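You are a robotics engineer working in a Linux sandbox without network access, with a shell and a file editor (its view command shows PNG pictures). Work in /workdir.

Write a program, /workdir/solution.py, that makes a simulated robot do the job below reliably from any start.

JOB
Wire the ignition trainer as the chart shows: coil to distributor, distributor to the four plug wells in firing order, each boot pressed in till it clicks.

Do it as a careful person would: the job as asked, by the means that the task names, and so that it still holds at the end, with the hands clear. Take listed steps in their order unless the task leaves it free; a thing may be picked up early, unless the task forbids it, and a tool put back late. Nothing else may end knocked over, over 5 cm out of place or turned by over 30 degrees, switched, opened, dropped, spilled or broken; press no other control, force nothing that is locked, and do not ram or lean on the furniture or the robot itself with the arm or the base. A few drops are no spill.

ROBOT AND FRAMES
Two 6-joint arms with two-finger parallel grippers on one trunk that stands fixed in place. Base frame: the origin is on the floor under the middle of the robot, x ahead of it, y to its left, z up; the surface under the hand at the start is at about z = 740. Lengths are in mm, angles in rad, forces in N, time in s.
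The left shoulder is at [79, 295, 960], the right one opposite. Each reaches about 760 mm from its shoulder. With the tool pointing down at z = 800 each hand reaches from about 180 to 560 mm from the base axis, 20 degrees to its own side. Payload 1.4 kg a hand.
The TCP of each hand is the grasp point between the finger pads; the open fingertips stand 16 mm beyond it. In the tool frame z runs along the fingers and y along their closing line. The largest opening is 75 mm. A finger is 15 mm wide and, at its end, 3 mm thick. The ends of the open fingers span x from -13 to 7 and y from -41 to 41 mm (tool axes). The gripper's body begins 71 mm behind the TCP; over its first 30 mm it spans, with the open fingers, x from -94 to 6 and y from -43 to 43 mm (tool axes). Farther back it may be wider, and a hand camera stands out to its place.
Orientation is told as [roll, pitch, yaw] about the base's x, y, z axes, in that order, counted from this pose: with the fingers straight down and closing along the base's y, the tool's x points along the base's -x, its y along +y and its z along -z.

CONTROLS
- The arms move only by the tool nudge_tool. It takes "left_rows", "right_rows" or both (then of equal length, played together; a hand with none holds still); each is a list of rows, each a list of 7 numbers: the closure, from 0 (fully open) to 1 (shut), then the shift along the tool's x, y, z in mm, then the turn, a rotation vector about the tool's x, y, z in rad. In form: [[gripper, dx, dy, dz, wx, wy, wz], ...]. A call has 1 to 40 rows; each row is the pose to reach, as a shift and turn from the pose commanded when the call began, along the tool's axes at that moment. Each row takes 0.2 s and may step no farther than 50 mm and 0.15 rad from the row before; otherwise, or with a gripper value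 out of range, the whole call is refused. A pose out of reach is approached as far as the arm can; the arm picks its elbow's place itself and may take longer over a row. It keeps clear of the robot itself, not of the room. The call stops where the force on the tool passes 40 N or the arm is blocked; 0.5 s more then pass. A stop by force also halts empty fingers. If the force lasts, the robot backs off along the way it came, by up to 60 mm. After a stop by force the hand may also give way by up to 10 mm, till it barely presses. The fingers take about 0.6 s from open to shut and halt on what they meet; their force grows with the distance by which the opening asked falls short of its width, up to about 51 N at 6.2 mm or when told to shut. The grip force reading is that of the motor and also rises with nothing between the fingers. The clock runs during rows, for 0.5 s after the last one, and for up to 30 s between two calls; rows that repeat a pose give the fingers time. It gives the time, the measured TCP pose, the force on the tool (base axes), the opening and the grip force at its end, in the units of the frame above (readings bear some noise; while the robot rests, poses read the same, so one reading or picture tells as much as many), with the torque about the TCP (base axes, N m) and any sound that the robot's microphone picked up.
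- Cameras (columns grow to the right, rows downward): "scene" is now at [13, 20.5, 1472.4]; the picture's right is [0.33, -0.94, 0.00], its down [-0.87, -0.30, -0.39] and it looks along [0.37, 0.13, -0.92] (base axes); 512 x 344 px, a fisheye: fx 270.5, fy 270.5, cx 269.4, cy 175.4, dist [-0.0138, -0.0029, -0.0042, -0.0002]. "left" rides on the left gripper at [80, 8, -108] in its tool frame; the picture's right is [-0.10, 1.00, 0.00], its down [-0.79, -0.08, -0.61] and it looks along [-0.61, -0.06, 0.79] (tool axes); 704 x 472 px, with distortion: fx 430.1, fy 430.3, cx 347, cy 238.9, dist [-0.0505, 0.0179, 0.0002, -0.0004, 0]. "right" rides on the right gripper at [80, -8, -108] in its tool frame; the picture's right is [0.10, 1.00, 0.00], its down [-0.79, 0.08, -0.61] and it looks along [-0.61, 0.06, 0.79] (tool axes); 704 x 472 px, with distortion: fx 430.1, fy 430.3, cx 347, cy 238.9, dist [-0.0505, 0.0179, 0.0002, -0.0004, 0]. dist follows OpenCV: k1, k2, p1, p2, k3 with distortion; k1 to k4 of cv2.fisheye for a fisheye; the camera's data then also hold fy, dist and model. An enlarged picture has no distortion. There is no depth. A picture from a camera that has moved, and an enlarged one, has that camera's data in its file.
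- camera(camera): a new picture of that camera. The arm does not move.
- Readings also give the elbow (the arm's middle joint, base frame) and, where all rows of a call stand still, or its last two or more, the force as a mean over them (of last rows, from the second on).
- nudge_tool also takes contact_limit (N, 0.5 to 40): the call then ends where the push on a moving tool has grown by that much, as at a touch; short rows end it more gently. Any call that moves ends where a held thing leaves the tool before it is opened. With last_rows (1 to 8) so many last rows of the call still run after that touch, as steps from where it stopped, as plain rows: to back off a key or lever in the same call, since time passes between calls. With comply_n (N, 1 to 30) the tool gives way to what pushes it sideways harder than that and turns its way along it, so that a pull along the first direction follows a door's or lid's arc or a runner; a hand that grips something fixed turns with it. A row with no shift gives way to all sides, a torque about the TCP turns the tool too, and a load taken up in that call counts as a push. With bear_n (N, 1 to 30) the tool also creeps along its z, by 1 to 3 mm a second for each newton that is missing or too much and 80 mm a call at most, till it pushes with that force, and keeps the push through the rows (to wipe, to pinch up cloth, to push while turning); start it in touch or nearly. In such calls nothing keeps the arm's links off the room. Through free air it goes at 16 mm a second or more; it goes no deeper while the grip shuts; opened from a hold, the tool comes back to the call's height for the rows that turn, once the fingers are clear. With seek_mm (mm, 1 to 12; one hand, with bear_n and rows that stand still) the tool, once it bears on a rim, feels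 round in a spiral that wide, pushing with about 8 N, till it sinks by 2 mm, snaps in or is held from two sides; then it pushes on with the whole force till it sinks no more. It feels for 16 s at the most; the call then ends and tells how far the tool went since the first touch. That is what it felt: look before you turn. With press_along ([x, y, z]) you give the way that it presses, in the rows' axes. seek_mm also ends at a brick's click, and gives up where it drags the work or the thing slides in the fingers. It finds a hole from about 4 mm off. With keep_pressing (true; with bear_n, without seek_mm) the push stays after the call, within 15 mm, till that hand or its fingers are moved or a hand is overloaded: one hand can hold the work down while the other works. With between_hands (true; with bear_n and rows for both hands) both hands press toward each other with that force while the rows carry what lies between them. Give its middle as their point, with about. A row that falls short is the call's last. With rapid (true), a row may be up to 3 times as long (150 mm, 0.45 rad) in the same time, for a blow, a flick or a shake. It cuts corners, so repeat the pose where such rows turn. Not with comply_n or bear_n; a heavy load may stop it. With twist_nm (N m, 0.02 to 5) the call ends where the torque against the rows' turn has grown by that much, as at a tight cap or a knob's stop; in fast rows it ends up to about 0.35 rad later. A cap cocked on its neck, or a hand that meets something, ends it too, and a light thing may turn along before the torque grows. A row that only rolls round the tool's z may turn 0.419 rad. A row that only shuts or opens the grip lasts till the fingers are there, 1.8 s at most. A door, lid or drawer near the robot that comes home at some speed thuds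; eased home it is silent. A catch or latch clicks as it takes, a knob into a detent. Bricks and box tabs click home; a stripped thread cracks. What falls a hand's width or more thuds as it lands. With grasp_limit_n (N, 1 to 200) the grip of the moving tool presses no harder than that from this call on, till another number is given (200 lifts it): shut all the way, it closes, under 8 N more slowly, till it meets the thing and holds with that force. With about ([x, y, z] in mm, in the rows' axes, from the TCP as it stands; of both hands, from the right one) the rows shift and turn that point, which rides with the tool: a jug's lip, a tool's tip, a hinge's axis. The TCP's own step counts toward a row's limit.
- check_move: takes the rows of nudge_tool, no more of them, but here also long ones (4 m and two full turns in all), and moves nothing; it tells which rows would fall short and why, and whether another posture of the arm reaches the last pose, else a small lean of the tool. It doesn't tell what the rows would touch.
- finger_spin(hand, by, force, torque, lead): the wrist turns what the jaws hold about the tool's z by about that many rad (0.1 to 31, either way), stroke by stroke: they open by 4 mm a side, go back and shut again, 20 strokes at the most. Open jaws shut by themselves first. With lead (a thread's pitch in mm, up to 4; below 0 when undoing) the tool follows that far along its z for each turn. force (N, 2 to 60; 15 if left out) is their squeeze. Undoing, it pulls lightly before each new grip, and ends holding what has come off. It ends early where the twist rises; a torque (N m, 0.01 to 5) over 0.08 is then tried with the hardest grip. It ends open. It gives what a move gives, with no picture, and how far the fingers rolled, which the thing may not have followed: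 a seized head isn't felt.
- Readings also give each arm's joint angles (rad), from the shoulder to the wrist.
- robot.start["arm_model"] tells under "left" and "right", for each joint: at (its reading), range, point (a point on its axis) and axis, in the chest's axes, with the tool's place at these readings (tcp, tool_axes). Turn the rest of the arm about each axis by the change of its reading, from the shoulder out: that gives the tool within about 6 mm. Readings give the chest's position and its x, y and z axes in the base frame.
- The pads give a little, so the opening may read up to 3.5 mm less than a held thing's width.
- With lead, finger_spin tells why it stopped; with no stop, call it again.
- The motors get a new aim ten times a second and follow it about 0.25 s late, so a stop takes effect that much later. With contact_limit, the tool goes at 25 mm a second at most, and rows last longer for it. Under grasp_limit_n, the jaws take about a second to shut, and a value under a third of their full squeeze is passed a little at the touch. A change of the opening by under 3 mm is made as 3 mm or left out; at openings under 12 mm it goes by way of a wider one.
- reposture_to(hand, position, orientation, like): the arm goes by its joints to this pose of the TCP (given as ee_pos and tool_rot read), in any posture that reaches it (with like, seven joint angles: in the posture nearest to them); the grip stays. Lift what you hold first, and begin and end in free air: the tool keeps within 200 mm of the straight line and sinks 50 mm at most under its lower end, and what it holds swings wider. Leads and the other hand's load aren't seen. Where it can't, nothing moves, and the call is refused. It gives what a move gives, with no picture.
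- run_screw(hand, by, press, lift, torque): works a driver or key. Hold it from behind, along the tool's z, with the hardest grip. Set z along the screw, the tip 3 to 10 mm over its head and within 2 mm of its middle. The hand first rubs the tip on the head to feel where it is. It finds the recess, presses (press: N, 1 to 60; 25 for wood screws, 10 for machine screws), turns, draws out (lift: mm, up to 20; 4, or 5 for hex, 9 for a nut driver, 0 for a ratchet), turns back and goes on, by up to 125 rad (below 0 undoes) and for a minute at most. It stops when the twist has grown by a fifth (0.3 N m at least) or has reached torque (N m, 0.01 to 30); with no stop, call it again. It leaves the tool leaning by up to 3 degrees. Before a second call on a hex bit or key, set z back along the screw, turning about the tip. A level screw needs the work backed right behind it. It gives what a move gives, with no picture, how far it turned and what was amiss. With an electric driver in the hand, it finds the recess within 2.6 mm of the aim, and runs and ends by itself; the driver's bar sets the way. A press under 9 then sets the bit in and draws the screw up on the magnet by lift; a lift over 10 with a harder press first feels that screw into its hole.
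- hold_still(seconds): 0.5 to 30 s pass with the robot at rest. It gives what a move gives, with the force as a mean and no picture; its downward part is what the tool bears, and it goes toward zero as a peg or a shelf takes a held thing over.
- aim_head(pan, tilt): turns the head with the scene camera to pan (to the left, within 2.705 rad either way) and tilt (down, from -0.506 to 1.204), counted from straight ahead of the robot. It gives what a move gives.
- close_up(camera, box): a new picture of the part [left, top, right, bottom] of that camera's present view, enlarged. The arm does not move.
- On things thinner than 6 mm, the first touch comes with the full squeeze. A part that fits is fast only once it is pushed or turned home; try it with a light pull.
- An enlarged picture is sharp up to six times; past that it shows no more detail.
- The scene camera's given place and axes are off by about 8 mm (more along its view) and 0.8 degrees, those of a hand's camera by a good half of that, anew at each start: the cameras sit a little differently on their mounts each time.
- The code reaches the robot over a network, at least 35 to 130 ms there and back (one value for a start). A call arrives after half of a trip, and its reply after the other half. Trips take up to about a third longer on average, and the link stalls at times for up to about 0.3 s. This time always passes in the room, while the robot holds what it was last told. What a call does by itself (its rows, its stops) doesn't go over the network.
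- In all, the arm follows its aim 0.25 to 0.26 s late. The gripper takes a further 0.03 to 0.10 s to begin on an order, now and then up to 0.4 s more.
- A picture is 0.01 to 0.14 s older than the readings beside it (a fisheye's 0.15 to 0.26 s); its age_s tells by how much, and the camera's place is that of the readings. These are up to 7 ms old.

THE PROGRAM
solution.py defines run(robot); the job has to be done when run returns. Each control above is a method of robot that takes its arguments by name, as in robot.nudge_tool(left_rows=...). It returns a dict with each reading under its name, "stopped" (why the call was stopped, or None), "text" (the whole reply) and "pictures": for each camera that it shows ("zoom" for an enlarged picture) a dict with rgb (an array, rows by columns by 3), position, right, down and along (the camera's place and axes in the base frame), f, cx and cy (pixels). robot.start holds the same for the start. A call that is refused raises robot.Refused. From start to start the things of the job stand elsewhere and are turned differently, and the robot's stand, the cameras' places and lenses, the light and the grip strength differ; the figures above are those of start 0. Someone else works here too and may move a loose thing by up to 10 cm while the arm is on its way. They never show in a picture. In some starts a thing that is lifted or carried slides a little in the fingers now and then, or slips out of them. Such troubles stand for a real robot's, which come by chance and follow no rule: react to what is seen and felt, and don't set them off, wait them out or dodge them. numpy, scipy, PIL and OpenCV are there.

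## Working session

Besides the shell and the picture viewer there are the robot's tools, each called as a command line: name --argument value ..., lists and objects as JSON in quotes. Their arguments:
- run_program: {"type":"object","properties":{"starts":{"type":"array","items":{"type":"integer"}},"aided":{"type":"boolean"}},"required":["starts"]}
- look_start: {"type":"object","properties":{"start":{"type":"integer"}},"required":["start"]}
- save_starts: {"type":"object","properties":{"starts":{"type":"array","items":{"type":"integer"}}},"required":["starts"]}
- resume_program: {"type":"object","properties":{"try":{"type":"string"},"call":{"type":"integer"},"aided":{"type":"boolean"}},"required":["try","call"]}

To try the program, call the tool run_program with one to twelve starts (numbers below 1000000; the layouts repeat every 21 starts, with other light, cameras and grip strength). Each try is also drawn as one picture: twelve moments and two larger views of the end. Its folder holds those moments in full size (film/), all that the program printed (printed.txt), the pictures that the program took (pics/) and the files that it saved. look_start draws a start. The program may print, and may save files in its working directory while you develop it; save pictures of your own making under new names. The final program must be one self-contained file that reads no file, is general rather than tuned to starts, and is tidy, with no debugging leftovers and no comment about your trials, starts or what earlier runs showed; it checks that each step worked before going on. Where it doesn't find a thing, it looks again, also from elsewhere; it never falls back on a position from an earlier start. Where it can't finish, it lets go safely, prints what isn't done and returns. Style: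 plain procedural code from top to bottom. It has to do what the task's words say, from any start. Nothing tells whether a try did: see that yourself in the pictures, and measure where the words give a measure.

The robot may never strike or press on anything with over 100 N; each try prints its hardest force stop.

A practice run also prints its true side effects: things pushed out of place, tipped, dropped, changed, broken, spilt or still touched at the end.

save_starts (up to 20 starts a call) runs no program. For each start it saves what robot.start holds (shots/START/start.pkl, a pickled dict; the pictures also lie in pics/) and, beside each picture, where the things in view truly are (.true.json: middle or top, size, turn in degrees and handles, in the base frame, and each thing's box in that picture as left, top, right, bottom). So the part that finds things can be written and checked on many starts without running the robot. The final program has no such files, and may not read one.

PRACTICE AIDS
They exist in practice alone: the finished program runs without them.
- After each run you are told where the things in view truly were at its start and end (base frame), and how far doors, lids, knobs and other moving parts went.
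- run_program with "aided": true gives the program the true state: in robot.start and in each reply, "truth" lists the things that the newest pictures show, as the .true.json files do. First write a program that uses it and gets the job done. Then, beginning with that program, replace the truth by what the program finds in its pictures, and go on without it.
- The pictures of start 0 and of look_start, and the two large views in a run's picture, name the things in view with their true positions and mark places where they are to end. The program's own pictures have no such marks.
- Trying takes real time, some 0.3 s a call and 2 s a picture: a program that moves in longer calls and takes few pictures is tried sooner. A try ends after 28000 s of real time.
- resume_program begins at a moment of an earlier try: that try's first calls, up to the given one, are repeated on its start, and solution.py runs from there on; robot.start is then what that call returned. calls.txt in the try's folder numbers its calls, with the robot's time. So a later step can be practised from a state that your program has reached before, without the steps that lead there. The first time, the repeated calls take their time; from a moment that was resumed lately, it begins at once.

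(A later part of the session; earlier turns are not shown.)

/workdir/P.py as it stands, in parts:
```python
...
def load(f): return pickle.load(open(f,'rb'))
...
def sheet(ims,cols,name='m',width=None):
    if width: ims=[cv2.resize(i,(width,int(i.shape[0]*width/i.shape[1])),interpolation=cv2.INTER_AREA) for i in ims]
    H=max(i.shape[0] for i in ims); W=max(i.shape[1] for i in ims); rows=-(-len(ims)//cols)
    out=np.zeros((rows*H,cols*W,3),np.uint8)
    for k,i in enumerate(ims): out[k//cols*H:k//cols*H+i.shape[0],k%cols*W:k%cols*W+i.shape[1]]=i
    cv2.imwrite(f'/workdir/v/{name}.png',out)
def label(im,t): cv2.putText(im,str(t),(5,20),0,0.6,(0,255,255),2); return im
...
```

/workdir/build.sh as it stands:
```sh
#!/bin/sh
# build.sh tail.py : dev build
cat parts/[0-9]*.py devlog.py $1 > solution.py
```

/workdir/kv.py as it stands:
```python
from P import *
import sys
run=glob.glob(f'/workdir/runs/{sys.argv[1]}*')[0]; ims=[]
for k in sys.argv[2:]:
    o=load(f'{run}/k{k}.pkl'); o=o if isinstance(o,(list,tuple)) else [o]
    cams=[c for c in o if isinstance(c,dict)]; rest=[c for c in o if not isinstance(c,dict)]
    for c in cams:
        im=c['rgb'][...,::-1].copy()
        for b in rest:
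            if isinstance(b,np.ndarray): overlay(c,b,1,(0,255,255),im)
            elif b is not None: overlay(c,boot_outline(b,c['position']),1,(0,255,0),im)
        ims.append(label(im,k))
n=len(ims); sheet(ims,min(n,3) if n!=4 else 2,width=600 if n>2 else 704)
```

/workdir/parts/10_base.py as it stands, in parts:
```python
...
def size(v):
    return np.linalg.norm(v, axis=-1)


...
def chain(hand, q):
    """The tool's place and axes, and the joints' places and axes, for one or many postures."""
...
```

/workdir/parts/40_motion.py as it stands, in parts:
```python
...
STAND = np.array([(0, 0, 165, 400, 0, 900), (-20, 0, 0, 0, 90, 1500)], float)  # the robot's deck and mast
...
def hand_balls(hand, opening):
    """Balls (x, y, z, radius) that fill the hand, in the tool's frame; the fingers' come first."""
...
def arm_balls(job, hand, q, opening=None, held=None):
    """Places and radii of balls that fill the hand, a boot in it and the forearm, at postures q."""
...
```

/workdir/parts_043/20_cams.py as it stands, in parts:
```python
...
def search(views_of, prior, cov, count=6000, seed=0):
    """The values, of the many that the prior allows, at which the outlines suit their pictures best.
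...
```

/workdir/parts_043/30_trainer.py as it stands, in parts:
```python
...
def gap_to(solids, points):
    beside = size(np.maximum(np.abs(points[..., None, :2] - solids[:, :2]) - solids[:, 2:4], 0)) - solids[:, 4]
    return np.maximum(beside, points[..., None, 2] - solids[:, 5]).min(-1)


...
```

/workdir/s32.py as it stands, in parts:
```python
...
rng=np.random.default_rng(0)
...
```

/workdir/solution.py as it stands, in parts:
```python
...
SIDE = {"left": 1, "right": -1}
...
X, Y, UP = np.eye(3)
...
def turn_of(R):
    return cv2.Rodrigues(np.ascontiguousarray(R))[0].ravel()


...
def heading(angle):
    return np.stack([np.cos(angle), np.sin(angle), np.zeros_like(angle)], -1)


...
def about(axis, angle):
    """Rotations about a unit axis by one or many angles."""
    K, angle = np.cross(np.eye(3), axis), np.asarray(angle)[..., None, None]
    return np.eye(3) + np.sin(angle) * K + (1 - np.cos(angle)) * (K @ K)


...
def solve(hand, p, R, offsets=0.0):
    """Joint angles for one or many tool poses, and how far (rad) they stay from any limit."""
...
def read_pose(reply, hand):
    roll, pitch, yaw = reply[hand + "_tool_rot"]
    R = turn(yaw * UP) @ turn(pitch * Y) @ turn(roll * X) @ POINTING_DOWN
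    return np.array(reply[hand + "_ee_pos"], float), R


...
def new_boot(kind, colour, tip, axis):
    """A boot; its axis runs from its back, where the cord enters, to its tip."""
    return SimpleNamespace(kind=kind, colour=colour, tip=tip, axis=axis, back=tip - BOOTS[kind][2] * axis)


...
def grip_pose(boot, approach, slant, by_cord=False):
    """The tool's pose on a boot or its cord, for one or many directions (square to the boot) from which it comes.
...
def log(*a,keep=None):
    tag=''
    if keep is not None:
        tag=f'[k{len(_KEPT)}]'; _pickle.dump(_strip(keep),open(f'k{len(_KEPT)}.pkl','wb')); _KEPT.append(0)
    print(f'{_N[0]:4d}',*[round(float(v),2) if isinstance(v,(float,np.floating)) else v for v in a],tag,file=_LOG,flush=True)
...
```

```bash
cd /workdir; sed -n '/INJECT/,$p' runs/048_start81/log.txt | grep -v option | cut -c1-260 | head -50
```

```text
  89 INJECT coil lead second left 
  94 TROUBLE a boot has slipped out of the left hand [k26]
  94 STEP coil lead [] 176.0 
  95   ! nudge_tool stopped in row 12 (left hand): the force on the tool passed its limit at 43 N (the readings are from after the stop); the commanded pose is now the measured one ['stopped in row 12 (left hand): the force on the tool passed its limit at 43 N
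  98 TROUBLE the left arm was stopped on its way [k27]
  98 STEP coil lead [] 181.7 
  99   ! nudge_tool None ['heard: pop'] 
 105 at grip [-1.44 -0.29 -0.06] [-0. -0. -0.] 
 106 opening 0.0 37.5 
 109 TROUBLE the right hand has missed a boot [k28]
 110 back True [ 0.44  0.   -0.88] [0.7, 0.6, 0.4] 
 111 back True [-0.3  -0.7  -2.98] [1.1, 1.5, -0.4] 
 112 back True [ 1.27 -1.69 -3.46] [0.8, 0.5, 1.0] 
 113 STEP coil lead [] 207.0 
 119 at grip [-2.34 -0.3   0.06] [-0. -0.  0.] 
 120 opening 0.0 40.9 
 123 TROUBLE the right hand has missed a boot [k29]
 124 back True [-0.87  2.22 -1.3 ] [3.3, 2.6, 0.5] 
 125 back True [ 0.05  1.08 -0.37] [3.1, 3.2, 0.0] 
 126 back True [-0.01  0.37  0.14] [1.4, 1.5, -1.2] 
 126 STEP coil lead [] 227.2 
 131 at grip [1.79 0.15 0.33] [-0.  0.  0.] 
 132 opening 0.0 41.1 
 135 TROUBLE the right hand has missed a boot [k30]
 136 back True [ 0.   -0.97 -2.81] [0.1, 0.4, 0.2] 
 137 back True [ 0.   -1.   -2.07] [-1.6, -1.4, 0.5] 
 138 back True [ 0.98 -0.76  0.18] [2.1, 1.4, 0.6] 
 138 STEP coil lead [] 245.9 
 144 at grip [-0.26 -0.25 -1.49] [0. 0. 0.] 
 145 opening 0.0 40.8 
 148 TROUBLE the right hand has missed a boot [k31]
 149 back True [-1.26  0.   -1.29] [1.5, 0.7, 0.1] 
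 150 back True [-1.43 -0.43 -1.76] [2.4, 3.0, -0.8] 
 151 back True [-0.71 -1.47 -2.41] [0.5, 0.1, -1.0] 
 151 STEP coil lead [] 265.9 
 157 at grip [-0.51  0.7   0.88] [0. 0. 0.] 
 158 opening 0.0 40.7 
 161 TROUBLE the right hand has missed a boot [k32]
 162 back True [-0.25  0.41 -2.19] [-3.1, -2.5, -0.3] 
 163 back True [ 0.36  0.06 -0.56] [0.1, -0.4, 1.4] 
 164 back True [-0.27 -0.82 -3.25] [-1.0, -0.8, -0.4] 
 168 END 294.5 {'snap'} [k33]
```

```bash
cd /workdir && python - <<'E'
from P import *
ims=[]
for run,ks in (('048_start81',(26,27,28)),):
    for k in ks:
        c=load(f'runs/{run}/k{k}.pkl'); ims.append(label(cv2.resize(c['rgb'][40:260,40:400,::-1],None,fx=1.5,fy=1.5),k))
sheet(ims,3)
E
grep -n "INJECT\|TROUBLE\|STEP\|!" runs/048_start16/log.txt | cut -c1-300 | tail -42
```

```text
229: 290   ! nudge_tool None ['heard: snap'] 
235: 296 STEP lead 1 ['left'] 550.1 
252: 313   ! nudge_tool None ['heard: snap'] 
258: 319 STEP lead 3 [] 583.6 
271: 334 STEP lead 3 ['left'] 622.8 
292: 357 STEP lead 3 ['left', 'right'] 667.7 
293: 358 INJECT lead 3 left left 
294: 363 TROUBLE a boot has slipped out of the left hand [k94]
295: 363 STEP lead 3 ['right'] 680.5 
312: 382 STEP lead 3 ['left', 'right'] 723.2 
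333: 408   ! nudge_tool None ['heard: snap'] 
339: 414 STEP lead 3 ['left'] 772.5 
356: 440   ! nudge_tool None ['heard: snap'] 
362: 446 STEP lead 4 [] 820.3 
372: 455   ! nudge_tool None ["right hand out of reach, approached as far as the arm can: row 33 (row 33: the arm would meet the robot's body; short by 10.0 mm and 0.122 rad)"] 
373: 457 TROUBLE the right arm was stopped on its way [k119]
374: 457 STEP lead 4 [] 848.3 
385: 467   ! nudge_tool None ["left hand out of reach, approached as far as the arm can: row 2 (row 2: the arm would meet the robot's body; short by 4.0 mm and 0.0 rad)"] 
386: 469   ! nudge_tool None ["left hand out of reach, approached as far as the arm can: row 1 (row 1: the arm would meet the robot's body; short by 12.0 mm and 0.017 rad)"] 
387: 471   ! nudge_tool None ["left hand out of reach, approached as far as the arm can: row 1 (row 1: the arm would meet the robot's body; short by 6.0 mm and 0.017 rad)"] 
390: 475   ! nudge_tool None ["left hand out of reach, approached as far as the arm can: row 1 (row 1: the arm would meet the robot's body; short by 8.0 mm and 0.0 rad)"] 
391: 477 TROUBLE the left hand has missed a boot [k122]
392: 477 STEP lead 4 [] 879.3 
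402: 485   ! nudge_tool None ["right hand out of reach, approached as far as the arm can: row 33 (row 33: the arm would meet the robot's body; short by 6.0 mm and 0.07 rad)"] 
403: 487 TROUBLE the right arm was stopped on its way [k124]
404: 487 STEP lead 4 [] 901.8 
415: 497   ! nudge_tool None ["left hand out of reach, approached as far as the arm can: row 2 (row 2: the arm would meet the robot's body; short by 6.0 mm and 0.0 rad)"] 
416: 499   ! nudge_tool None ["left hand out of reach, approached as far as the arm can: row 1 (row 1: the arm would meet the robot's body; short by 16.0 mm and 0.017 rad)"] 
417: 501   ! nudge_tool None ["left hand out of reach, approached as far as the arm can: row 1 (row 1: the arm would meet the robot's body; short by 13.0 mm and 0.017 rad)"] 
420: 506 TROUBLE the left hand has missed a boot [k127]
421: 506 STEP lead 4 [] 931.6 
431: 514   ! nudge_tool None ["right hand out of reach, approached as far as the arm can: row 33 (row 33: the arm would meet the robot's body; short by 7.0 mm and 0.087 rad)"] 
432: 516 TROUBLE the right arm was stopped on its way [k129]
433: 516 STEP lead 4 [] 954.2 
444: 526   ! nudge_tool None ["left hand out of reach, approached as far as the arm can: row 2 (row 2: the arm would meet the robot's body; short by 11.0 mm and 0.0 rad)"] 
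445: 528   ! nudge_tool None ["left hand out of reach, approached as far as the arm can: row 1 (row 1: the arm would meet the robot's body; short by 11.0 mm and 0.017 rad)"] 
446: 530   ! nudge_tool None ["left hand out of reach, approached as far as the arm can: row 1 (row 1: the arm would meet the robot's body; short by 7.0 mm and 0.017 rad)"] 
449: 534   ! nudge_tool None ["left hand out of reach, approached as far as the arm can: row 1 (row 1: the arm would meet the robot's body; short by 7.0 mm and 0.017 rad)"] 
450: 536 TROUBLE the left hand has missed a boot [k132]
451: 536 STEP lead 4 [] 985.7 
461: 544   ! nudge_tool None ["right hand out of reach, approached as far as the arm can: row 33 (row 33: the arm would meet the robot's body; short by 6.0 mm and 0.07 rad)"] 
462: 546 TROUBLE the right arm was stopped on its way [k134]
```

View /workdir/v/m.png

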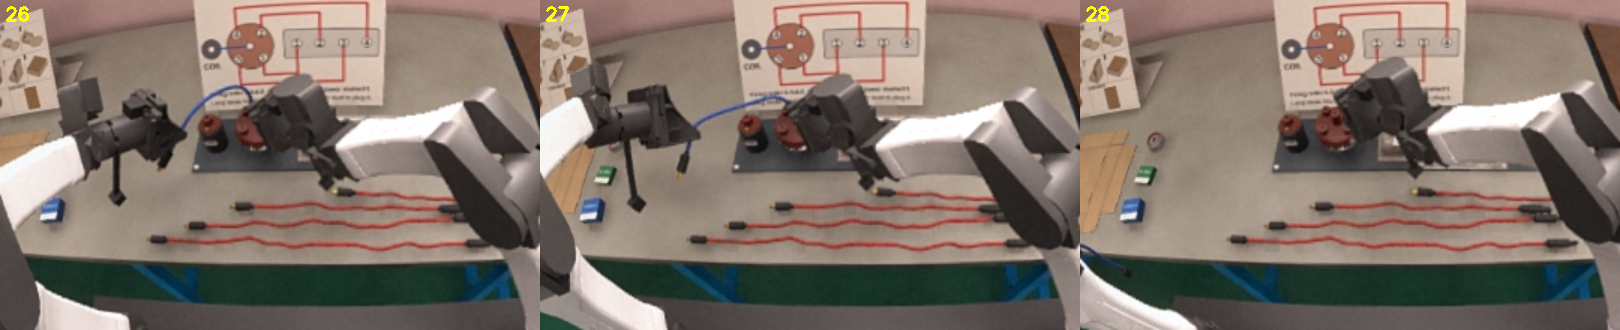

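```bash
cd /workdir && sed -n 362,392p runs/048_start16/log.txt | cut -c1-200; grep -n "INJECT lead 2" runs/048_start14/log.txt; sed -n '/INJECT lead 2/,$p' runs/048_start14/log.txt | grep -v "option\|back \|held\|grip\|opening" | cut -c1-170 | head -48
```

```text
 446 STEP lead 4 [] 820.3 
 446 CHECKPOINT begin4446 
 453 survey ['l0.8:21.0', 'l1.0:41.0', 's0.8:21.0', 's0.9:41.0'] {} [k118]
 453 option right long [ 215.35 -402.76  749.01] 1.07 4.64 1.0 0.96 0.32 
 453 option right long [ 215.35 -402.76  749.01] 1.57 12.25 1.0 0.96 0.32 
 453 option right long [ 215.35 -402.76  749.01] -1.57 13.06 1.0 0.96 0.32 
 453 option left short [206.92 304.84 749.01] 1.07 6.71 1.0 0.9 0.62 
 453 option left short [206.92 304.84 749.01] 1.57 13.74 1.0 0.9 0.62 
 453 option left short [206.92 304.84 749.01] -1.57 14.72 1.0 0.9 0.62 
 453 option right short [206.92 304.84 749.01] -1.1 21.73 1.0 0.9 0.62 
 455   ! nudge_tool None ["right hand out of reach, approached as far as the arm can: row 33 (row 33: the arm would meet the robot's body; short by 10.0 mm and 0.122 rad)"] 
 457 TROUBLE the right arm was stopped on its way [k119]
 457 STEP lead 4 [] 848.3 
 457 CHECKPOINT begin4457 
 463 survey ['l0.8:21.0', 'l1.0:41.0', 's0.9:21.0', 's0.9:41.0'] {} [k120]
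 463 option right long [ 215.34 -402.78  749.01] 1.07 7.57 1.0 0.97 0.31 
 463 option right long [ 215.34 -402.78  749.01] 1.57 15.18 1.0 0.97 0.31 
 463 option right long [ 215.34 -402.78  749.01] -1.57 15.99 1.0 0.97 0.31 
 463 option left short [206.88 304.81 749.  ] 1.07 6.65 1.0 0.91 0.62 
 463 option left short [206.88 304.81 749.  ] 1.57 13.7 1.0 0.91 0.62 
 463 option left short [206.88 304.81 749.  ] -1.57 14.69 1.0 0.91 0.62 
 463 option right short [206.88 304.81 749.  ] -1.1 21.69 1.0 0.91 0.62 
 466 lying left 0.97 [-3.63  1.61 -1.83] [0.   1.   0.02] [-0.  1.  0.] [k121]
 467   ! nudge_tool None ["left hand out of reach, approached as far as the arm can: row 2 (row 2: the arm would meet the robot's body; short by 4.0 mm and 0.0 rad)"] 
 469   ! nudge_tool None ["left hand out of reach, approached as far as the arm can: row 1 (row 1: the arm would meet the robot's body; short by 12.0 mm and 0.017 rad)"] 
 471   ! nudge_tool None ["left hand out of reach, approached as far as the arm can: row 1 (row 1: the arm would meet the robot's body; short by 6.0 mm and 0.017 rad)"] 
 472 at grip [  1.08   2.95 -55.61] [-0.   -0.02 -0.  ] 
 473 opening 0.0 38.3 
 475   ! nudge_tool None ["left hand out of reach, approached as far as the arm can: row 1 (row 1: the arm would meet the robot's body; short by 8.0 mm and 0.0 rad)"] 
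 477 TROUBLE the left hand has missed a boot [k122]
 477 STEP lead 4 [] 879.3 
593: 688 INJECT lead 2 second right 
 688 INJECT lead 2 second right 
 693 TROUBLE a boot has slipped out of the right hand [k193]
 693 STEP lead 2 [] 1259.2 
 700 pulled 4 [ -1.81  -0.44 -16.6 ] 
 701   ! nudge_tool None ['heard: pop'] 
 701 pulled 10 [ 5.44  0.46 17.34] 
 703 STEP lead 2 ['right'] 1281.8 
 704 hoist 0.32 [ 367.38 -194.55 1151.64] [-0.01  0.12 -0.99] [ 0.63 -0.01 -0.78] 0.26 
 704 haul 0.0 80.64 -5.56 [ -5.56 140.34] 0.1 
 710 spot 0.06 [ 55.06 -35.66  17.8 ] [ 0.1   0.15 -0.98] [k195]
 712 spot 0.1 [57.61 74.6   9.82] [-0.73 -0.02 -0.68] [k196]
 714 spot 0.11 [57.56 74.23  9.53] [-0.74  0.   -0.67] [k197]
 715 TROUBLE no boot hangs where the free end of lead 2 should [k198]
 715 STEP lead 2 ['right'] 1312.4 
 716 lay 0.0 [-150. -300.  754.] [-0.06  1.   -0.  ] [ 0.06 -1.   -0.  ] [ 0.03 -0.41 -0.91] 
 716 hoist 0.48 [ 377.11   11.74 1100.84] [-0.01  0.12 -0.99] [ 0.86 -0.17 -0.48] 0.25 
 716 haul 0.0 335.34 81.47 [141.1   81.47] 0.03 
 717 haul 0.0 287.05 81.06 [81.06 81.19] 0.01 
 718 haul 0.0 28.97 53.54 [80.54 53.54] 0.06 
 722 STEP lead 2 [] 1345.0 
 722 CHECKPOINT begin2722 
 728 survey ['l0.7:21.0', 's0.8:21.0'] {} [k199]
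 731 lying right 0.87 [ 2.61 -3.75 -2.75] [-0.1  -0.99  0.01] [-0.16 -0.99  0.  ] [k200]
 735 STEP lead 2 ['right'] 1374.9 
 736 hoist 0.37 [ 360.96 -194.87 1156.01] [-0.01  0.12 -0.99] [ 0.7  -0.15 -0.7 ] 0.27 
 736 haul 0.0 46.24 28.72 [ 28.72 140.34] 0.05 
 742 spot 0.97 [ -24.55 -104.84   54.72] [ 0.02  0.02 -1.  ] [k202]
 744 spot 0.97 [ -24.62 -105.34   54.64] [ 0.02  0.01 -1.  ] [k203]
 746 spot 0.67 [-21.27 -78.05  50.92] [ 0.02  0.26 -0.97] [k204]
 747 TROUBLE no boot hangs where the free end of lead 2 should [k205]
 747 STEP lead 2 ['right'] 1405.6 
 748 lay 0.0 [-150. -300.  754.] [-0.06  1.   -0.  ] [ 0.06 -1.   -0.  ] [ 0.03 -0.54 -0.84] 
 748 hoist 0.75 [ 417.29   23.05 1100.86] [-0.03  0.12 -0.99] [ 0.93 -0.22 -0.29] 0.32 
 748 haul 0.0 335.34 89.04 [143.47  89.04] 0.03 
 749 haul 0.0 281.33 60.99 [86.33 60.99] 0.01 
 750 haul 0.01 25.62 47.46 [61.   47.46] 0.05 
 755 STEP lead 2 [] 1439.6 
 755 CHECKPOINT begin2755 
 761 survey ['l0.7:21.0', 's0.8:21.0'] {} [k206]
 764 lying right 0.97 [ 4.81 -6.56  0.23] [-0.52 -0.85  0.01] [-0.62 -0.78  0.  ] [k207]
 769 STEP lead 2 ['right'] 1470.7 
 770 hoist 0.34 [ 364.49 -196.16 1154.53] [-0.01  0.12 -0.99] [ 0.63 -0.01 -0.78] 0.25 
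 770 haul 0.0 49.78 -7.41 [ -7.41 140.34] 0.05 
 776 spot 0.86 [-34.72 -94.71  56.92] [ 0.03  0.17 -0.98] [k209]
 778 spot 0.85 [-34.41 -94.17  56.83] [ 0.03  0.17 -0.99] [k210]
 780 spot 0.85 [-34.4  -94.01  56.87] [ 0.03  0.16 -0.99] [k211]
 781 TROUBLE no boot hangs where the free end of lead 2 should [k212]
 781 STEP lead 2 ['right'] 1501.2 
```

```bash
cd /workdir && python kv.py 048_start14 193 198 199 205 202 206
```

```text
(no output)
```

View /workdir/v/m.png

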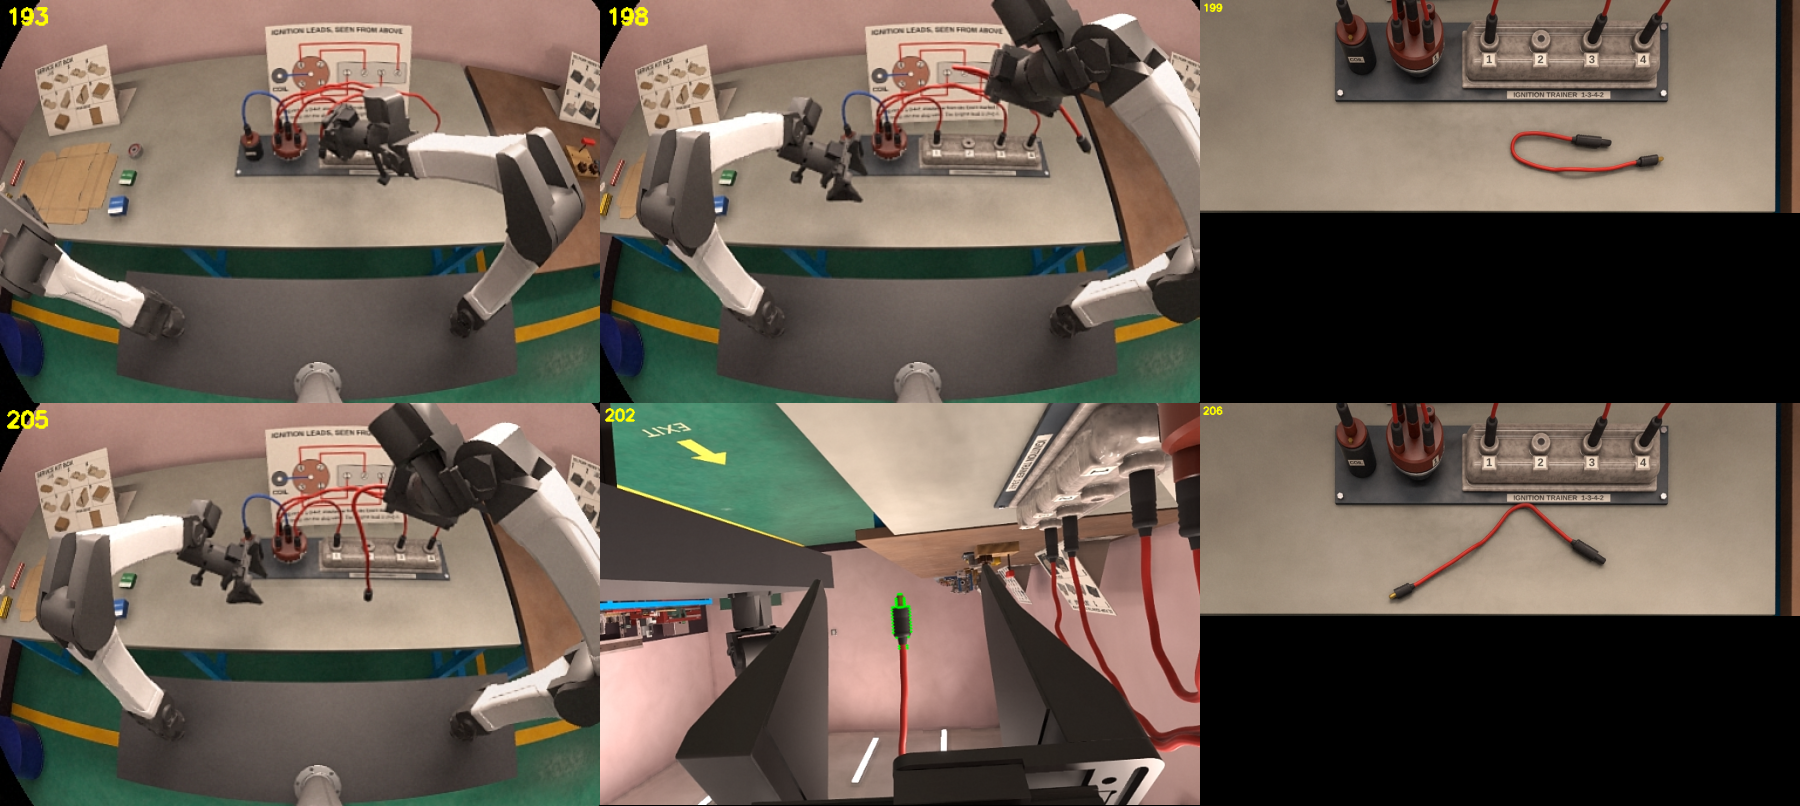

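```bash
cd /workdir && cat > tail.py <<'E'
def main(robot):
    out=[]; rng=np.random.default_rng(0)
    for n in range(420):
        hand='left' if n%4 else 'right'; s=SIDE[hand]
        p0,R0=read_pose(robot.start,hand)
        ax=heading(s*(np.pi/2 if n%3 else -np.pi/2)+rng.normal()*(0.15 if n%2 else 0.7))
        b=new_boot('short','red',np.array([300,s*rng.uniform(0,520),749.]),ax)
        app=about(ax,rng.uniform(-0.9,0.9))@-UP
        p,R=grip_pose(b,app,rng.choice([1.07,1.07,1.57,-1.57]))
        p=p+UP*rng.choice([0,0,30,60,120])
        ps=[p-X*5*k for k in range(38)]
        q,room=solve(hand,np.array(ps),R[None].repeat(38,0))
        if room[0]<0.05: continue
        rows=[[0.6,*((pp-p0)@R0).tolist(),*turn_of(R0.T@R).tolist()] for pp in [p+100*UP]+ps]
        try: r=robot.check_move(**{hand+'_rows':rows})
        except robot.Refused as e: log('refused',e); continue
        out.append((hand,np.array(ps),R,room,r['text']))
        if len(out)<4: log(r['text'])
    _pickle.dump(out,open('probe.pkl','wb')); print(len(out))
E
./build.sh tail.py; python -m py_compile solution.py
```

```text
(no output)
```

resume_program --try "048_start16" --call 1

```text
start 16: the program ran to its end; ended at 31 s after 284 calls; force stops 0; side effects: none; picture: runs/049_start16/film.png
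truly, at the start (base frame, mm): blue coil lead middle [322.0, 243.0, 745.0]; short boot middle [312.0, 391.0, 749.0], turned 4.0 degrees; short boot middle [332.0, 96.0, 749.0], turned -176.0 degrees; shortest red lead middle [323.0, -194.0, 745.0]; short boot middle [330.0, -27.0, 749.0], turned -1.0 degrees; long boot middle [318.0, -372.0, 749.0], turned 178.0 degrees; short red lead middle [306.0, -2.0, 745.0]; short boot middle [308.0, 210.0, 749.0], turned 7.0 degrees; long boot middle [304.0, -226.0, 749.0], turned 4.0 degrees; long red lead middle [250.0, -95.0, 744.0]; short boot middle [246.0, 177.0, 749.0], turned 3.0 degrees; long boot middle [254.0, -378.0, 749.0], turned -179.0 degrees; longest red lead middle [204.0, -35.0, 744.0]; short boot middle [199.0, 288.0, 749.0], turned 101.0 degrees; long boot middle [208.0, -368.0, 749.0], turned 1.0 degrees
truly, at the end (base frame, mm): blue coil lead middle [322.0, 243.0, 745.0]; short boot middle [312.0, 391.0, 749.0], turned 4.0 degrees; short boot middle [332.0, 96.0, 749.0], turned -176.0 degrees; shortest red lead middle [323.0, -194.0, 745.0]; short boot middle [330.0, -27.0, 749.0], turned -1.0 degrees; long boot middle [318.0, -372.0, 749.0], turned 178.0 degrees; short red lead middle [306.0, -2.0, 745.0]; short boot middle [308.0, 210.0, 749.0], turned 7.0 degrees; long boot middle [304.0, -226.0, 749.0], turned 4.0 degrees; long red lead middle [250.0, -95.0, 744.0]; short boot middle [246.0, 177.0, 749.0], turned 3.0 degrees; long boot middle [254.0, -378.0, 749.0], turned -179.0 degrees; longest red lead middle [204.0, -35.0, 744.0]; short boot middle [199.0, 288.0, 749.0], turned 101.0 degrees; long boot middle [208.0, -368.0, 749.0], turned 1.0 degrees; thermostat carton middle [275.0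, 635.0, 754.0], turned -84.0 degrees
truly, parts that move: brown kit box left front ear turns from 90 (shut) to 0 (open) degrees: -0 at the start, -0 to -0 on the way, -0 at the end
284
```

```bash
cd /workdir && head -c 2500 runs/049_start16/log.txt
```

```text
   0 left hand would fall short: row 38, 39 (row 38: the arm would meet the robot's body; short by 8.0 mm and 0.0 rad; no clear posture reaches the last pose from here) 
   0 left hand would fall short: row 10, 11, 12, 13, 14, 15, 16, 17, 18, 19, 20, 21, 22, 23, 24, 25, 26, 27, 28, 29, 30, 31, 32, 33, 34, 35, 36, 37, 38, 39 (row 10: the arm would meet the robot's body; short by 5.0 mm and 0.0 rad; no clear posture reaches the last pose from here) 
   0 right hand would fall short: row 25, 26, 27, 28, 29, 30, 31, 32, 33, 34, 35, 36, 37, 38, 39 (row 25: the arm would meet the robot's body; short by 5.0 mm and 0.0 rad; no clear posture reaches the last pose from here) 
```

```bash
cd /workdir && cat > s54.py <<'E'
from P import *
import re,collections
D=load('runs/049_start16/probe.pkl'); B=[]; c=collections.Counter()
for hand,ps,R,room,t in D:
    m=re.search(r'\(row (\d+): (.*?);',t); c[m.group(2) if m else 'ok']+=1
    if not m or 'body' not in m.group(2): continue
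    k=int(m.group(1))-2
    if k<1 or room[k]<0.02: continue
    B.append((hand,ps[k]+2.5*X,R))
print(c,len(B))
pickle.dump(B,open('bound.pkl','wb'))
J=SimpleNamespace(arms={h:SimpleNamespace(errors=np.zeros(19)) for h in SIDE})
rows=[]
for hand,p,R in B:
    q=solve(hand,p,R)[0]; pl,r=arm_balls(J,hand,q,30); g=gap_to(STAND,pl)-r; i=g.argmin()
    rows.append((g[i],i,len(r),*pl[i],*p,R[0,2]))
rows=np.array(rows); print(np.percentile(rows[:,0],[0,5,25,50,75,95,100]))
for i in np.unique(rows[:,1]):
    m=rows[rows[:,1]==i]; print(int(i),len(m),np.percentile(m[:,0],[0,25,50,75,100]), 'z',np.percentile(m[:,5],[0,50,100]))
print(np.c_[np.arange(33),hand_balls('left',30)][22:])
print(rows[np.argsort(-rows[:,0])[:12]])
E
python s54.py
```

```text
Counter({"the arm would meet the robot's body": 203, 'joint 4 at its end (1 is at the shoulder)': 40, 'joint 6 at its end (1 is at the shoulder)': 15, 'ok': 13, 'the arm would meet the other arm': 11, 'joint 3 at its end (1 is at the shoulder)': 2}) 180
[-37.88 -18.09  -7.2    3.44  15.36  23.21  34.31]
0 7 [-1.22  8.73 14.42 16.89 34.31] z [750.59 782.55 855.9 ]
6 4 [-6.5  -6.01 -3.71  4.44 22.48] z [833.55 899.17 901.26]
7 5 [-6.42 -5.85 -5.84  0.57  2.91] z [893.75 897.53 900.66]
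8 2 [-3.96 -2.1  -0.24  1.62  3.48] z [803.78 858.38 912.98]
9 4 [-9.5  -9.5  -9.5  -6.58  2.17] z [897.69 898.44 908.08]
10 4 [-6.85  9.8  18.34 24.3  33.22] z [815.5  887.9  923.67]
11 8 [10.7  12.65 17.88 19.4  22.  ] z [803.95 846.26 914.8 ]
12 12 [-2.   -2.    7.06 16.44 23.18] z [750.2  754.5  811.71]
13 9 [ 6.92 10.49 12.08 16.   17.83] z [749.   779.61 808.75]
15 2 [ 4.89  8.72 12.55 16.38 20.21] z [754.62 755.42 756.23]
16 1 [25.04 25.04 25.04 25.04 25.04] z [768.78 768.78 768.78]
17 1 [20.92 20.92 20.92 20.92 20.92] z [819.57 819.57 819.57]
19 1 [24.65 24.65 24.65 24.65 24.65] z [780.04 780.04 780.04]
24 26 [-8.8  -2.63 11.48 17.9  30.05] z [796.38 866.72 915.13]
25 8 [ 3.41 15.94 19.08 20.72 24.13] z [829.39 849.78 906.77]
26 4 [-10.41  -7.65  -5.43   1.77  19.47] z [814.02 906.63 915.51]
28 6 [-11.07   7.93  11.6   14.83  15.84] z [820.73 864.74 908.93]
29 7 [-2.72 10.67 11.91 16.89 19.75] z [821.77 875.43 917.28]
30 8 [-13.63  -9.94  -5.81  -1.83  11.11] z [865.75 907.29 939.4 ]
32 31 [-18.   -18.   -17.88  -3.85  27.24] z [830.04 881.19 945.24]
37 1 [18.71 18.71 18.71 18.71 18.71] z [956.71 956.71 956.71]
38 29 [-37.88 -20.63  -6.2    2.12  23.76] z [855.69 907.14 947.56]
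[[  22.  -50.   20.  -56.    5.]
 [  23.  -50.  -20.  -56.    5.]
 [  24.  -76.  -25.  -86.   20.]
 [  25.  -76.   25.  -86.   20.]
 [  26.  -44.  -25.  -86.   20.]
 [  27.  -44.   25.  -86.   20.]
 [  28.  -12.  -25.  -86.   20.]
 [  29.  -12.   25.  -86.   20.]
 [  30.  -44.    0. -128.   38.]
 [  31.   45.    8. -110.   10.]
 [  32.   84.    8. -113.   18.]]
[[  34.31    0.     39.    174.45  434.54  855.9   180.42  445.36  874.74    0.55]
 [  33.22   10.     39.    210.72 -342.8   881.92  212.93 -403.15  874.11   -0.04]
 [  30.05   24.     39.    215.05  398.16  846.04  191.1   471.23  757.26   -0.39]
 [  27.24   32.     39.    165.65  406.82  945.24  219.49  426.84  816.44    0.3 ]
 [  25.04   16.     39.    190.27 -409.62  768.78  207.48 -422.88  756.23   -0.56]
 [  24.65   19.     39.    184.76  417.88  780.04  188.75  445.22  756.61   -0.53]
 [  24.36   24.     39.    209.36  370.95  801.92  214.97  478.76  755.64   -0.45]
 [  24.13   25.     39.    209.13  357.74  861.92  222.48  250.61  815.64   -0.41]
 [  23.76   38.     39.    203.83  448.03  922.66  201.07  497.46  757.91    0.12]
 [  23.18   12.     39.    190.18  303.5   755.97  211.65  311.33  755.67   -0.6 ]
 [  23.18   24.     39.    208.18  371.26  861.74  191.68  477.96  815.49   -0.56]
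 [  22.73   12.     39.    189.73  160.54  811.71  211.77  164.99  815.84   -0.44]]
```

```bash
cd /workdir && cat > s55.py <<'E'
from P import *
from scipy.optimize import least_squares
B=load('bound.pkl')
pre=[]
for hand,p,R in B:
    q=solve(hand,p,R)[0]; pre.append((hand,)+chain(hand,q)[:3])
def gaps(v,detail=False):
    xf,yh,zt,rb,yb,rm,rc,rw,rl,rf,zm=v; S=np.array([(0,0,xf,yh,0,zt)]); out=[]
    for hand,p,R,j in pre:
        hb=hand_balls(hand,30); hb[24:30,3]=rb; hb[24:30,1]*=yb/25; hb[30,3]=rm; hb[30,2]=zm; hb[32,3]=rc
        pl=np.vstack([p+hb[:,:3]@R.T,j[2]+np.linspace(0,.75,4)[:,None]*(j[3]-j[2]),j[3],j[4]]); r=np.r_[hb[:,3],[rf]*4,rl,rw]
        g=gap_to(S,pl)-r; out.append((g.min(),g.argmin()) if detail else g.min())
    return np.array(out)
v0=np.array([180,430,880,20,25,38,18,38,38,38,-128.])
r=least_squares(lambda v:np.r_[gaps(v),(v-v0)*0.1],v0,loss='soft_l1',f_scale=3)
print(r.x); g=gaps(r.x,True); print(np.percentile(g[:,0],[0,5,25,50,75,95,100]))
for i in np.unique(g[:,1]): print(int(i),(g[:,1]==i).sum(),np.percentile(g[g[:,1]==i,0],[0,50,100]))
E
python s55.py
```

```text
[ 177.24  435.24  881.21    0.28   67.4     2.5     1.28  -79.94   38.53   38.   -166.81]
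[-12.5   -6.83  -2.    -0.28  -0.28   4.31  20.98]
0 4 [-1.5   3.22  4.4 ]
2 9 [-2.5  -2.5  -2.06]
3 2 [-2.5  -2.11 -1.72]
4 5 [-3.5 -3.5 -3.5]
5 9 [-3.5  -2.36 -1.05]
6 2 [-6.5  -5.2  -3.89]
7 3 [-6.5  -4.98 -1.53]
8 1 [5.67 5.67 5.67]
9 1 [-2.84 -2.84 -2.84]
10 4 [-12.5    2.4   20.98]
11 9 [-6.75 -0.21  4.29]
12 3 [-2.   -0.69  2.24]
13 7 [-2.  -1.   4.3]
14 2 [-2.   -1.31 -0.61]
15 1 [-2. -2. -2.]
16 1 [-2. -2. -2.]
17 1 [-0.98 -0.98 -0.98]
19 2 [-2. -2. -2.]
21 1 [-0.55 -0.55 -0.55]
24 57 [-0.28 -0.28  7.59]
25 25 [-0.28 -0.28  6.22]
26 1 [-0.28 -0.28 -0.28]
27 1 [-0.28 -0.28 -0.28]
28 3 [-0.28 -0.28 10.49]
29 5 [-0.28 -0.28 -0.28]
31 15 [-10.    -8.3    0.86]
32 6 [-1.28 -0.92  2.71]
```

```bash
cd /workdir && cat > s56.py <<'E'
from P import *
import matplotlib
E
cat > s56.py <<'E'
from P import *
B=load('bound.pkl'); rows=[]
for hand,p,R in B:
    if abs(R[0,0])<0.25 and p[2]<800: rows.append((np.arcsin(R[0,2]),p[0],SIDE[hand]*p[1],p[2],R[0,0],SIDE[hand]*R[1,2],SIDE[hand]*R[1,0]))
for r in sorted(rows): print(np.array(r))
E
python s56.py
```

```text
[ -0.76 180.73 117.12 754.83   0.11  -0.33  -0.93]
[ -0.7  187.79 296.22 755.81  -0.18   0.12  -0.98]
[ -0.69 184.76 369.97 755.91   0.05  -0.03  -1.  ]
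[ -0.64 201.34 176.79 786.19   0.11  -0.07  -0.99]
[ -0.62 186.32 318.23 755.71  -0.01  -0.33  -0.91]
[ -0.56 188.75 445.22 756.61  -0.05  -0.03   1.  ]
[ -0.53 199.45 353.13 786.76  -0.08  -0.04   1.  ]
[ -0.53 201.53 337.71 786.75   0.15   0.08   0.99]
[ -0.52 188.73 415.21 756.04   0.01   0.38   0.9 ]
[ -0.49 200.06 314.73 786.25  -0.06   0.36   0.9 ]
[ -0.48 202.85 250.74 786.39  -0.17   0.33   0.88]
[ -0.48 191.46 398.46 756.96   0.01  -0.    -1.  ]
[ -0.48 191.48 316.27 756.98  -0.01   0.    -1.  ]
[ -0.48 198.69 123.18 786.98  -0.07  -0.03   1.  ]
[ -0.42 211.12 301.7  756.01   0.22  -0.48  -0.88]
[ -0.41 195.64 308.67 756.3    0.05   0.42   0.89]
[ -0.41 197.42  68.26 786.6   -0.21  -0.35  -0.86]
[ -0.4  191.1  471.23 757.26  -0.17  -0.07   0.99]
[ -0.39 204.6  315.86 786.33   0.07   0.44   0.89]
[ -0.38 210.42 301.74 756.12   0.22   0.49   0.87]
[ -0.37 195.86  99.2  756.67  -0.19  -0.38  -0.86]
[ -0.34 203.43 308.1  757.49   0.07   0.02   1.  ]
[ -0.27 206.49 398.86 756.6    0.08   0.47   0.88]
[ -0.24 220.48 370.91 757.73   0.19   0.05   0.98]
[ -0.23 225.71 378.22 757.76   0.21   0.05   0.98]
[ -0.2  211.31 120.41 757.81  -0.1   -0.02   0.99]
[ -0.2  211.69 319.72 786.75   0.02   0.47   0.88]
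[ -0.19 209.   473.36 756.82  -0.08   0.46   0.88]
[ -0.19 213.76 380.17 757.83   0.02   0.     1.  ]
[ -0.19 215.32 149.11 756.85  -0.13  -0.45  -0.87]
[ -0.19 212.51 251.5  757.85  -0.06  -0.01   1.  ]
[ -0.17 215.7  107.72 786.78   0.03  -0.47  -0.88]
[ -0.17 230.71 294.04 786.63   0.22   0.5    0.86]
[ -0.16 213.05 138.84 756.85  -0.07   0.46   0.88]
[ -0.15 211.01 190.34 757.89  -0.1    0.02  -1.  ]
[ -0.15 214.69 306.32 757.9    0.03   0.     1.  ]
[ -0.14 217.19 157.67 787.91   0.05   0.01   1.  ]
[ -0.13 217.5  290.08 756.79   0.11   0.49   0.87]
[ -0.08 215.29 374.07 756.89  -0.22   0.47   0.85]
[ -0.07 215.39 399.53 787.98  -0.07   0.    -1.  ]
[ -0.01 225.96 341.03 756.89  -0.12   0.48   0.87]
[  0.01 224.74 126.46 756.88  -0.1    0.48   0.87]
[  0.04 228.76 190.66 756.89   0.11   0.48   0.87]
[  0.08 233.11 397.19 787.97   0.05  -0.     1.  ]
[  0.11 227.2  208.97 757.95  -0.19  -0.02  -0.98]
[  0.12 229.95 242.61 787.94  -0.05   0.01   1.  ]
[  0.15 229.18 188.06 756.82  -0.01  -0.47  -0.88]
[  0.16 229.47 447.77 756.81  -0.02   0.47   0.88]
[  0.2  231.47 457.22 757.82  -0.19   0.04   0.98]
[  0.2  233.87 410.68 757.81  -0.11  -0.02  -0.99]
[  0.21 235.85 404.08 756.81   0.07   0.45   0.88]
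[  0.21 235.33 464.42 786.68  -0.1    0.48   0.88]
[  0.26 258.1  265.6  757.69   0.24  -0.06   0.97]
[  0.27 241.26 389.91 756.8    0.19  -0.42  -0.86]
[  0.28 233.76 304.97 756.55  -0.1    0.47   0.88]
[  0.32 244.26 261.65 786.63   0.04   0.43   0.89]
[  0.35 239.27 103.43 787.46   0.01  -0.     1.  ]
[  0.37 247.49  72.61 787.4    0.06  -0.02   1.  ]
[  0.44 242.73 272.91 787.14  -0.03   0.01   1.  ]
[  0.45 256.33 273.28 756.32   0.04  -0.39  -0.89]
[  0.61 255.63 219.95 756.3   -0.22   0.13   0.97]
[  0.64 273.26 374.97 785.91   0.2   -0.23  -0.88]
[  0.65 274.61 158.41 756.18   0.08  -0.05   1.  ]
[  0.69 260.81 468.46 755.96  -0.03  -0.02  -1.  ]
[  0.69 283.06 215.42 755.88   0.12  -0.08   0.99]
[  0.78 274.13 493.02 755.39  -0.1   -0.07  -1.  ]
```

```bash
cd /workdir && cat > s55.py <<'E'
from P import *
from scipy.optimize import least_squares
B=load('bound.pkl')
pre=[]
for hand,p,R in B:
    q=solve(hand,p,R)[0]; pre.append((hand,)+chain(hand,q)[:3])
def gaps(v,detail=False):
    xf,yh,zt,rb,yb,op=v; S=np.array([(0,0,xf,yh,0,zt)]); out=[]
    for hand,p,R,j in pre:
        hb=hand_balls(hand,op); hb[24:30,3]=rb; hb[24:30,1]*=yb/25
        pl=np.vstack([p+hb[:,:3]@R.T,j[2]+np.linspace(0,.75,4)[:,None]*(j[3]-j[2]),j[3],j[4]]); r=np.r_[hb[:,3],[38]*6]
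        g=gap_to(S,pl)-r; out.append((g.min(),g.argmin(),*p) if detail else g.min())
    return np.array(out)
for zt in (780,810,840):
    v0=np.array([175,520,zt,20,25,50.])
    r=least_squares(lambda v:np.r_[gaps(v),(v-v0)*0.05],v0,loss='soft_l1',f_scale=3)
    print(r.x,r.cost); g=gaps(r.x,True); print(np.percentile(g[:,0],[0,5,25,50,75,95,100]))
for i in np.unique(g[:,1]): print(int(i),(g[:,1]==i).sum(),np.percentile(g[g[:,1]==i,0],[0,50,100]))
print(g[np.argsort(-g[:,0])[:10]])
E
python s55.py
```

```text
[152.76 510.64 855.67  43.85 -15.14  94.4 ] 1713.7913365713516
[-31.94 -10.73  -3.38  -1.01   2.43  12.52  25.24]
[158.7  440.   856.9    0.4   82.88  79.67] 1207.8761576870202
[-17.86  -6.14  -2.    -0.4    0.73  14.    30.72]
[148.71 512.8  862.99   0.26 106.    95.83] 1360.6349607518796
[-18.   -12.09  -2.05  -0.26  -0.24  10.68  37.86]
0 4 [ 2.12  3.58 10.65]
1 3 [-1.5   1.85  5.38]
2 6 [-2.5 -2.5 -2.5]
3 4 [-2.5  -2.35 -0.76]
4 3 [-3.14 -2.62 -2.52]
5 5 [-3.5  -2.63  2.8 ]
6 1 [-6.5 -6.5 -6.5]
7 2 [-3.89 -2.1  -0.3 ]
8 3 [-5.38 -2.62 -0.77]
9 4 [-4.17 -1.89  0.83]
10 10 [-12.5   -3.12  37.86]
11 7 [-12.5    0.06  21.39]
12 10 [-2.    5.51 22.88]
13 16 [-2.   -1.42 10.04]
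14 2 [-0.2  13.43 27.07]
15 3 [-2.   -1.84 -0.63]
21 1 [7.64 7.64 7.64]
24 41 [-0.26 -0.26 18.36]
25 20 [-0.26 -0.26  0.02]
26 2 [-0.26 -0.26 -0.26]
27 2 [-0.26  9.09 18.43]
28 7 [-0.26  0.34  3.74]
29 2 [-0.26 -0.26 -0.26]
30 2 [-8.49 -6.41 -4.32]
32 11 [-18.    -2.98  14.52]
38 9 [-16.31  -9.8   -0.03]
[[  37.86   10.    212.93 -403.15  874.11]
 [  27.07   14.    225.04  168.84  815.43]
 [  22.88   12.    222.48  250.61  815.64]
 [  21.39   11.    249.73  240.44  817.88]
 [  18.43   27.    231.39  325.72  757.03]
 [  18.36   24.    251.88   60.81  817.83]
 [  17.81   12.    211.65  311.33  755.67]
 [  14.52   32.    297.16  370.06  755.76]
 [  11.26   32.    266.74    6.44  757.42]
 [  10.65    0.    188.81 -441.81  816.76]]
```

```bash
cd /workdir && cat > s55.py <<'E'
from P import *
from scipy.optimize import least_squares
B=load('bound.pkl')
pre=[]
for hand,p,R in B:
    q=solve(hand,p,R)[0]; pre.append((hand,)+chain(hand,q)[:3])
def sdf(pl,xf,yh,zt):
    d=np.c_[pl[:,0]-xf,np.abs(pl[:,1])-yh,pl[:,2]-zt]; return size(np.maximum(d,0))+np.minimum(d.max(1),0)
def gaps(v,detail=False):
    xf,yh,zt,rb,yb,op,rc,rm,rw=v; out=[]
    for hand,p,R,j in pre:
        hb=hand_balls(hand,op); hb[24:30,3]=rb; hb[24:30,1]*=yb/25; hb[32,3]=rc; hb[30,3]=rm
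        pl=np.vstack([p+hb[:,:3]@R.T,j[2]+np.linspace(0,1,5)[:,None]*(j[3]-j[2]),j[4]]); r=np.r_[hb[:,3],[rw]*6]
        g=sdf(pl,xf,yh,zt)-r; out.append((g.min(),g.argmin(),*p) if detail else g.min())
    return np.array(out)
for zt in (780,810,860):
    v0=np.array([175,520,zt,20,25,40.,18,38,38])
    r=least_squares(lambda v:np.r_[gaps(v),(v-v0)*0.1],v0,loss='soft_l1',f_scale=3)
    print(r.x,r.cost); g=gaps(r.x,True); print(np.percentile(g[:,0],[0,5,25,50,75,95,100]))
for i in np.unique(g[:,1]): print(int(i),(g[:,1]==i).sum(),np.percentile(g[g[:,1]==i,0],[0,50,100]))
print(g[np.argsort(-g[:,0])[:8]])
E
python s55.py
```

```text
[154.05 439.92 865.1   26.31  37.98  86.08  14.8   34.28  28.05] 1889.6022364398157
[-20.88 -11.56  -3.05   0.06   2.97  12.18  34.24]
[149.02 435.18 860.28  53.23  14.97  98.04  19.39  38.    31.92] 1986.4248742975237
[-23.01 -12.96  -3.21   0.07   3.34  12.09  33.76]
[160.18 436.   861.93  24.7   33.47  73.85  11.69  31.46  25.82] 1901.8058605165495
[-22.12 -12.82  -2.9   -0.29   2.76  13.58  30.4 ]
0 12 [-22.12  -0.63   3.2 ]
1 6 [-18.49  -4.38  -0.33]
3 2 [-2.85 -1.9  -0.95]
5 4 [-3.33 -2.1  -0.17]
6 2 [-1.22 -0.93 -0.64]
7 1 [0.63 0.63 0.63]
8 3 [-1.17  3.25  6.07]
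9 4 [-3.04  1.13  2.45]
10 10 [-2.16  2.74 30.4 ]
11 15 [-1.15  1.62  5.41]
12 14 [-20.01   0.81  13.57]
13 20 [-14.74  -1.99   6.91]
14 2 [-0.8   0.71  2.23]
15 4 [-6.59 -1.15  1.1 ]
19 2 [5.84 5.95 6.05]
21 1 [12.05 12.05 12.05]
24 19 [-7.51  5.15 17.57]
25 9 [-21.59  10.14  17.42]
26 1 [0.02 0.02 0.02]
28 18 [-15.01  -1.46   2.79]
29 12 [-10.67  -1.66   2.56]
30 2 [-2.41 -0.07  2.28]
31 4 [-4.77 -1.39 18.12]
32 10 [-6.11 -1.03  9.36]
38 3 [-1.96 -1.46  8.95]
[[  30.4    10.    212.93 -403.15  874.11]
 [  18.12   31.    162.98  488.69  815.53]
 [  17.57   24.    249.73  240.44  817.88]
 [  17.42   25.    222.48  250.61  815.64]
 [  17.36   24.    214.97  478.76  755.64]
 [  15.43   24.    251.88   60.81  817.83]
 [  15.29   25.    231.39  325.72  757.03]
 [  14.04   25.    225.04  168.84  815.43]]
```

```bash
cd /workdir && python - <<'E'
import json,glob
for s in range(20):
    T=json.load(open(glob.glob(f'shots/{s}/pics/*scene.true.json')[0]))
    T=T.get('things',T) if isinstance(T,dict) else T
    b=[(round(t['middle'][0]),round(t['middle'][1]),t['name'][0]) for t in T if 'boot' in t['name']]
    print(s,sorted(b)[:3])
E
```

```text
Traceback (most recent call last):
  File "<stdin>", line 5, in <module>
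KeyError: 'middle'
```

```bash
cd /workdir && python - <<'E'
import json,glob
for s in range(20):
    T=json.load(open(glob.glob(f'shots/{s}/pics/*scene.true.json')[0]))
    T=T.get('things',T) if isinstance(T,dict) else T
    if s==0: print(T[1])
    key=[k for k in T[1] if 'mid' in k or 'cent' in k][0]
    b=[(round(t[key][0]),round(t[key][1]),t['name'][0]) for t in T if 'boot' in t['name']]
    print(s,sorted(b)[:3])
E
```

```text
{'name': 'short boot', 'centre': [275.0, 355.0, 749.0], 'size': [18.0, 18.0, 43.0], 'yaw': 11.0, 'tilt': 90, 'foot_top_z': [739.0, 758.0], 'box': [188, 161, 204, 168]}
0 [(202, 198, 's'), (212, -251, 'l'), (220, 404, 's')]
1 [(248, -157, 'l'), (273, 498, 's'), (308, -203, 'l')]
2 [(208, 84, 's'), (224, 166, 's'), (254, -489, 'l')]
3 [(247, -204, 'l'), (278, 451, 's'), (307, -254, 'l')]
4 [(252, -271, 'l'), (274, -279, 'l'), (308, 383, 's')]
5 [(262, -251, 'l'), (303, 403, 's'), (311, 312, 's')]
6 [(261, 380, 's'), (291, -275, 'l'), (298, -338, 'l')]
7 [(274, 160, 's'), (310, 149, 's'), (332, -401, 'l')]
8 [(310, -277, 'l'), (313, 379, 's'), (358, -411, 'l')]
9 [(251, -314, 'l'), (266, 341, 's'), (309, 326, 's')]
10 [(246, -271, 'l'), (260, 384, 's'), (296, 288, 's')]
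11 [(244, 293, 's'), (245, -362, 'l'), (299, -257, 'l')]
12 [(305, -274, 'l'), (319, 381, 's'), (359, -247, 'l')]
13 [(250, 276, 's'), (283, -379, 'l'), (295, -293, 'l')]
14 [(274, -311, 'l'), (300, 203, 's'), (343, -451, 'l')]
15 [(268, 293, 's'), (284, -362, 'l'), (321, 274, 's')]
16 [(199, 288, 's'), (208, -368, 'l'), (246, 177, 's')]
17 [(207, 314, 's'), (246, -188, 'l'), (268, 366, 's')]
18 [(303, -275, 'l'), (314, 380, 's'), (345, 299, 's')]
19 [(249, -245, 'l'), (263, -274, 'l'), (274, 410, 's')]
```

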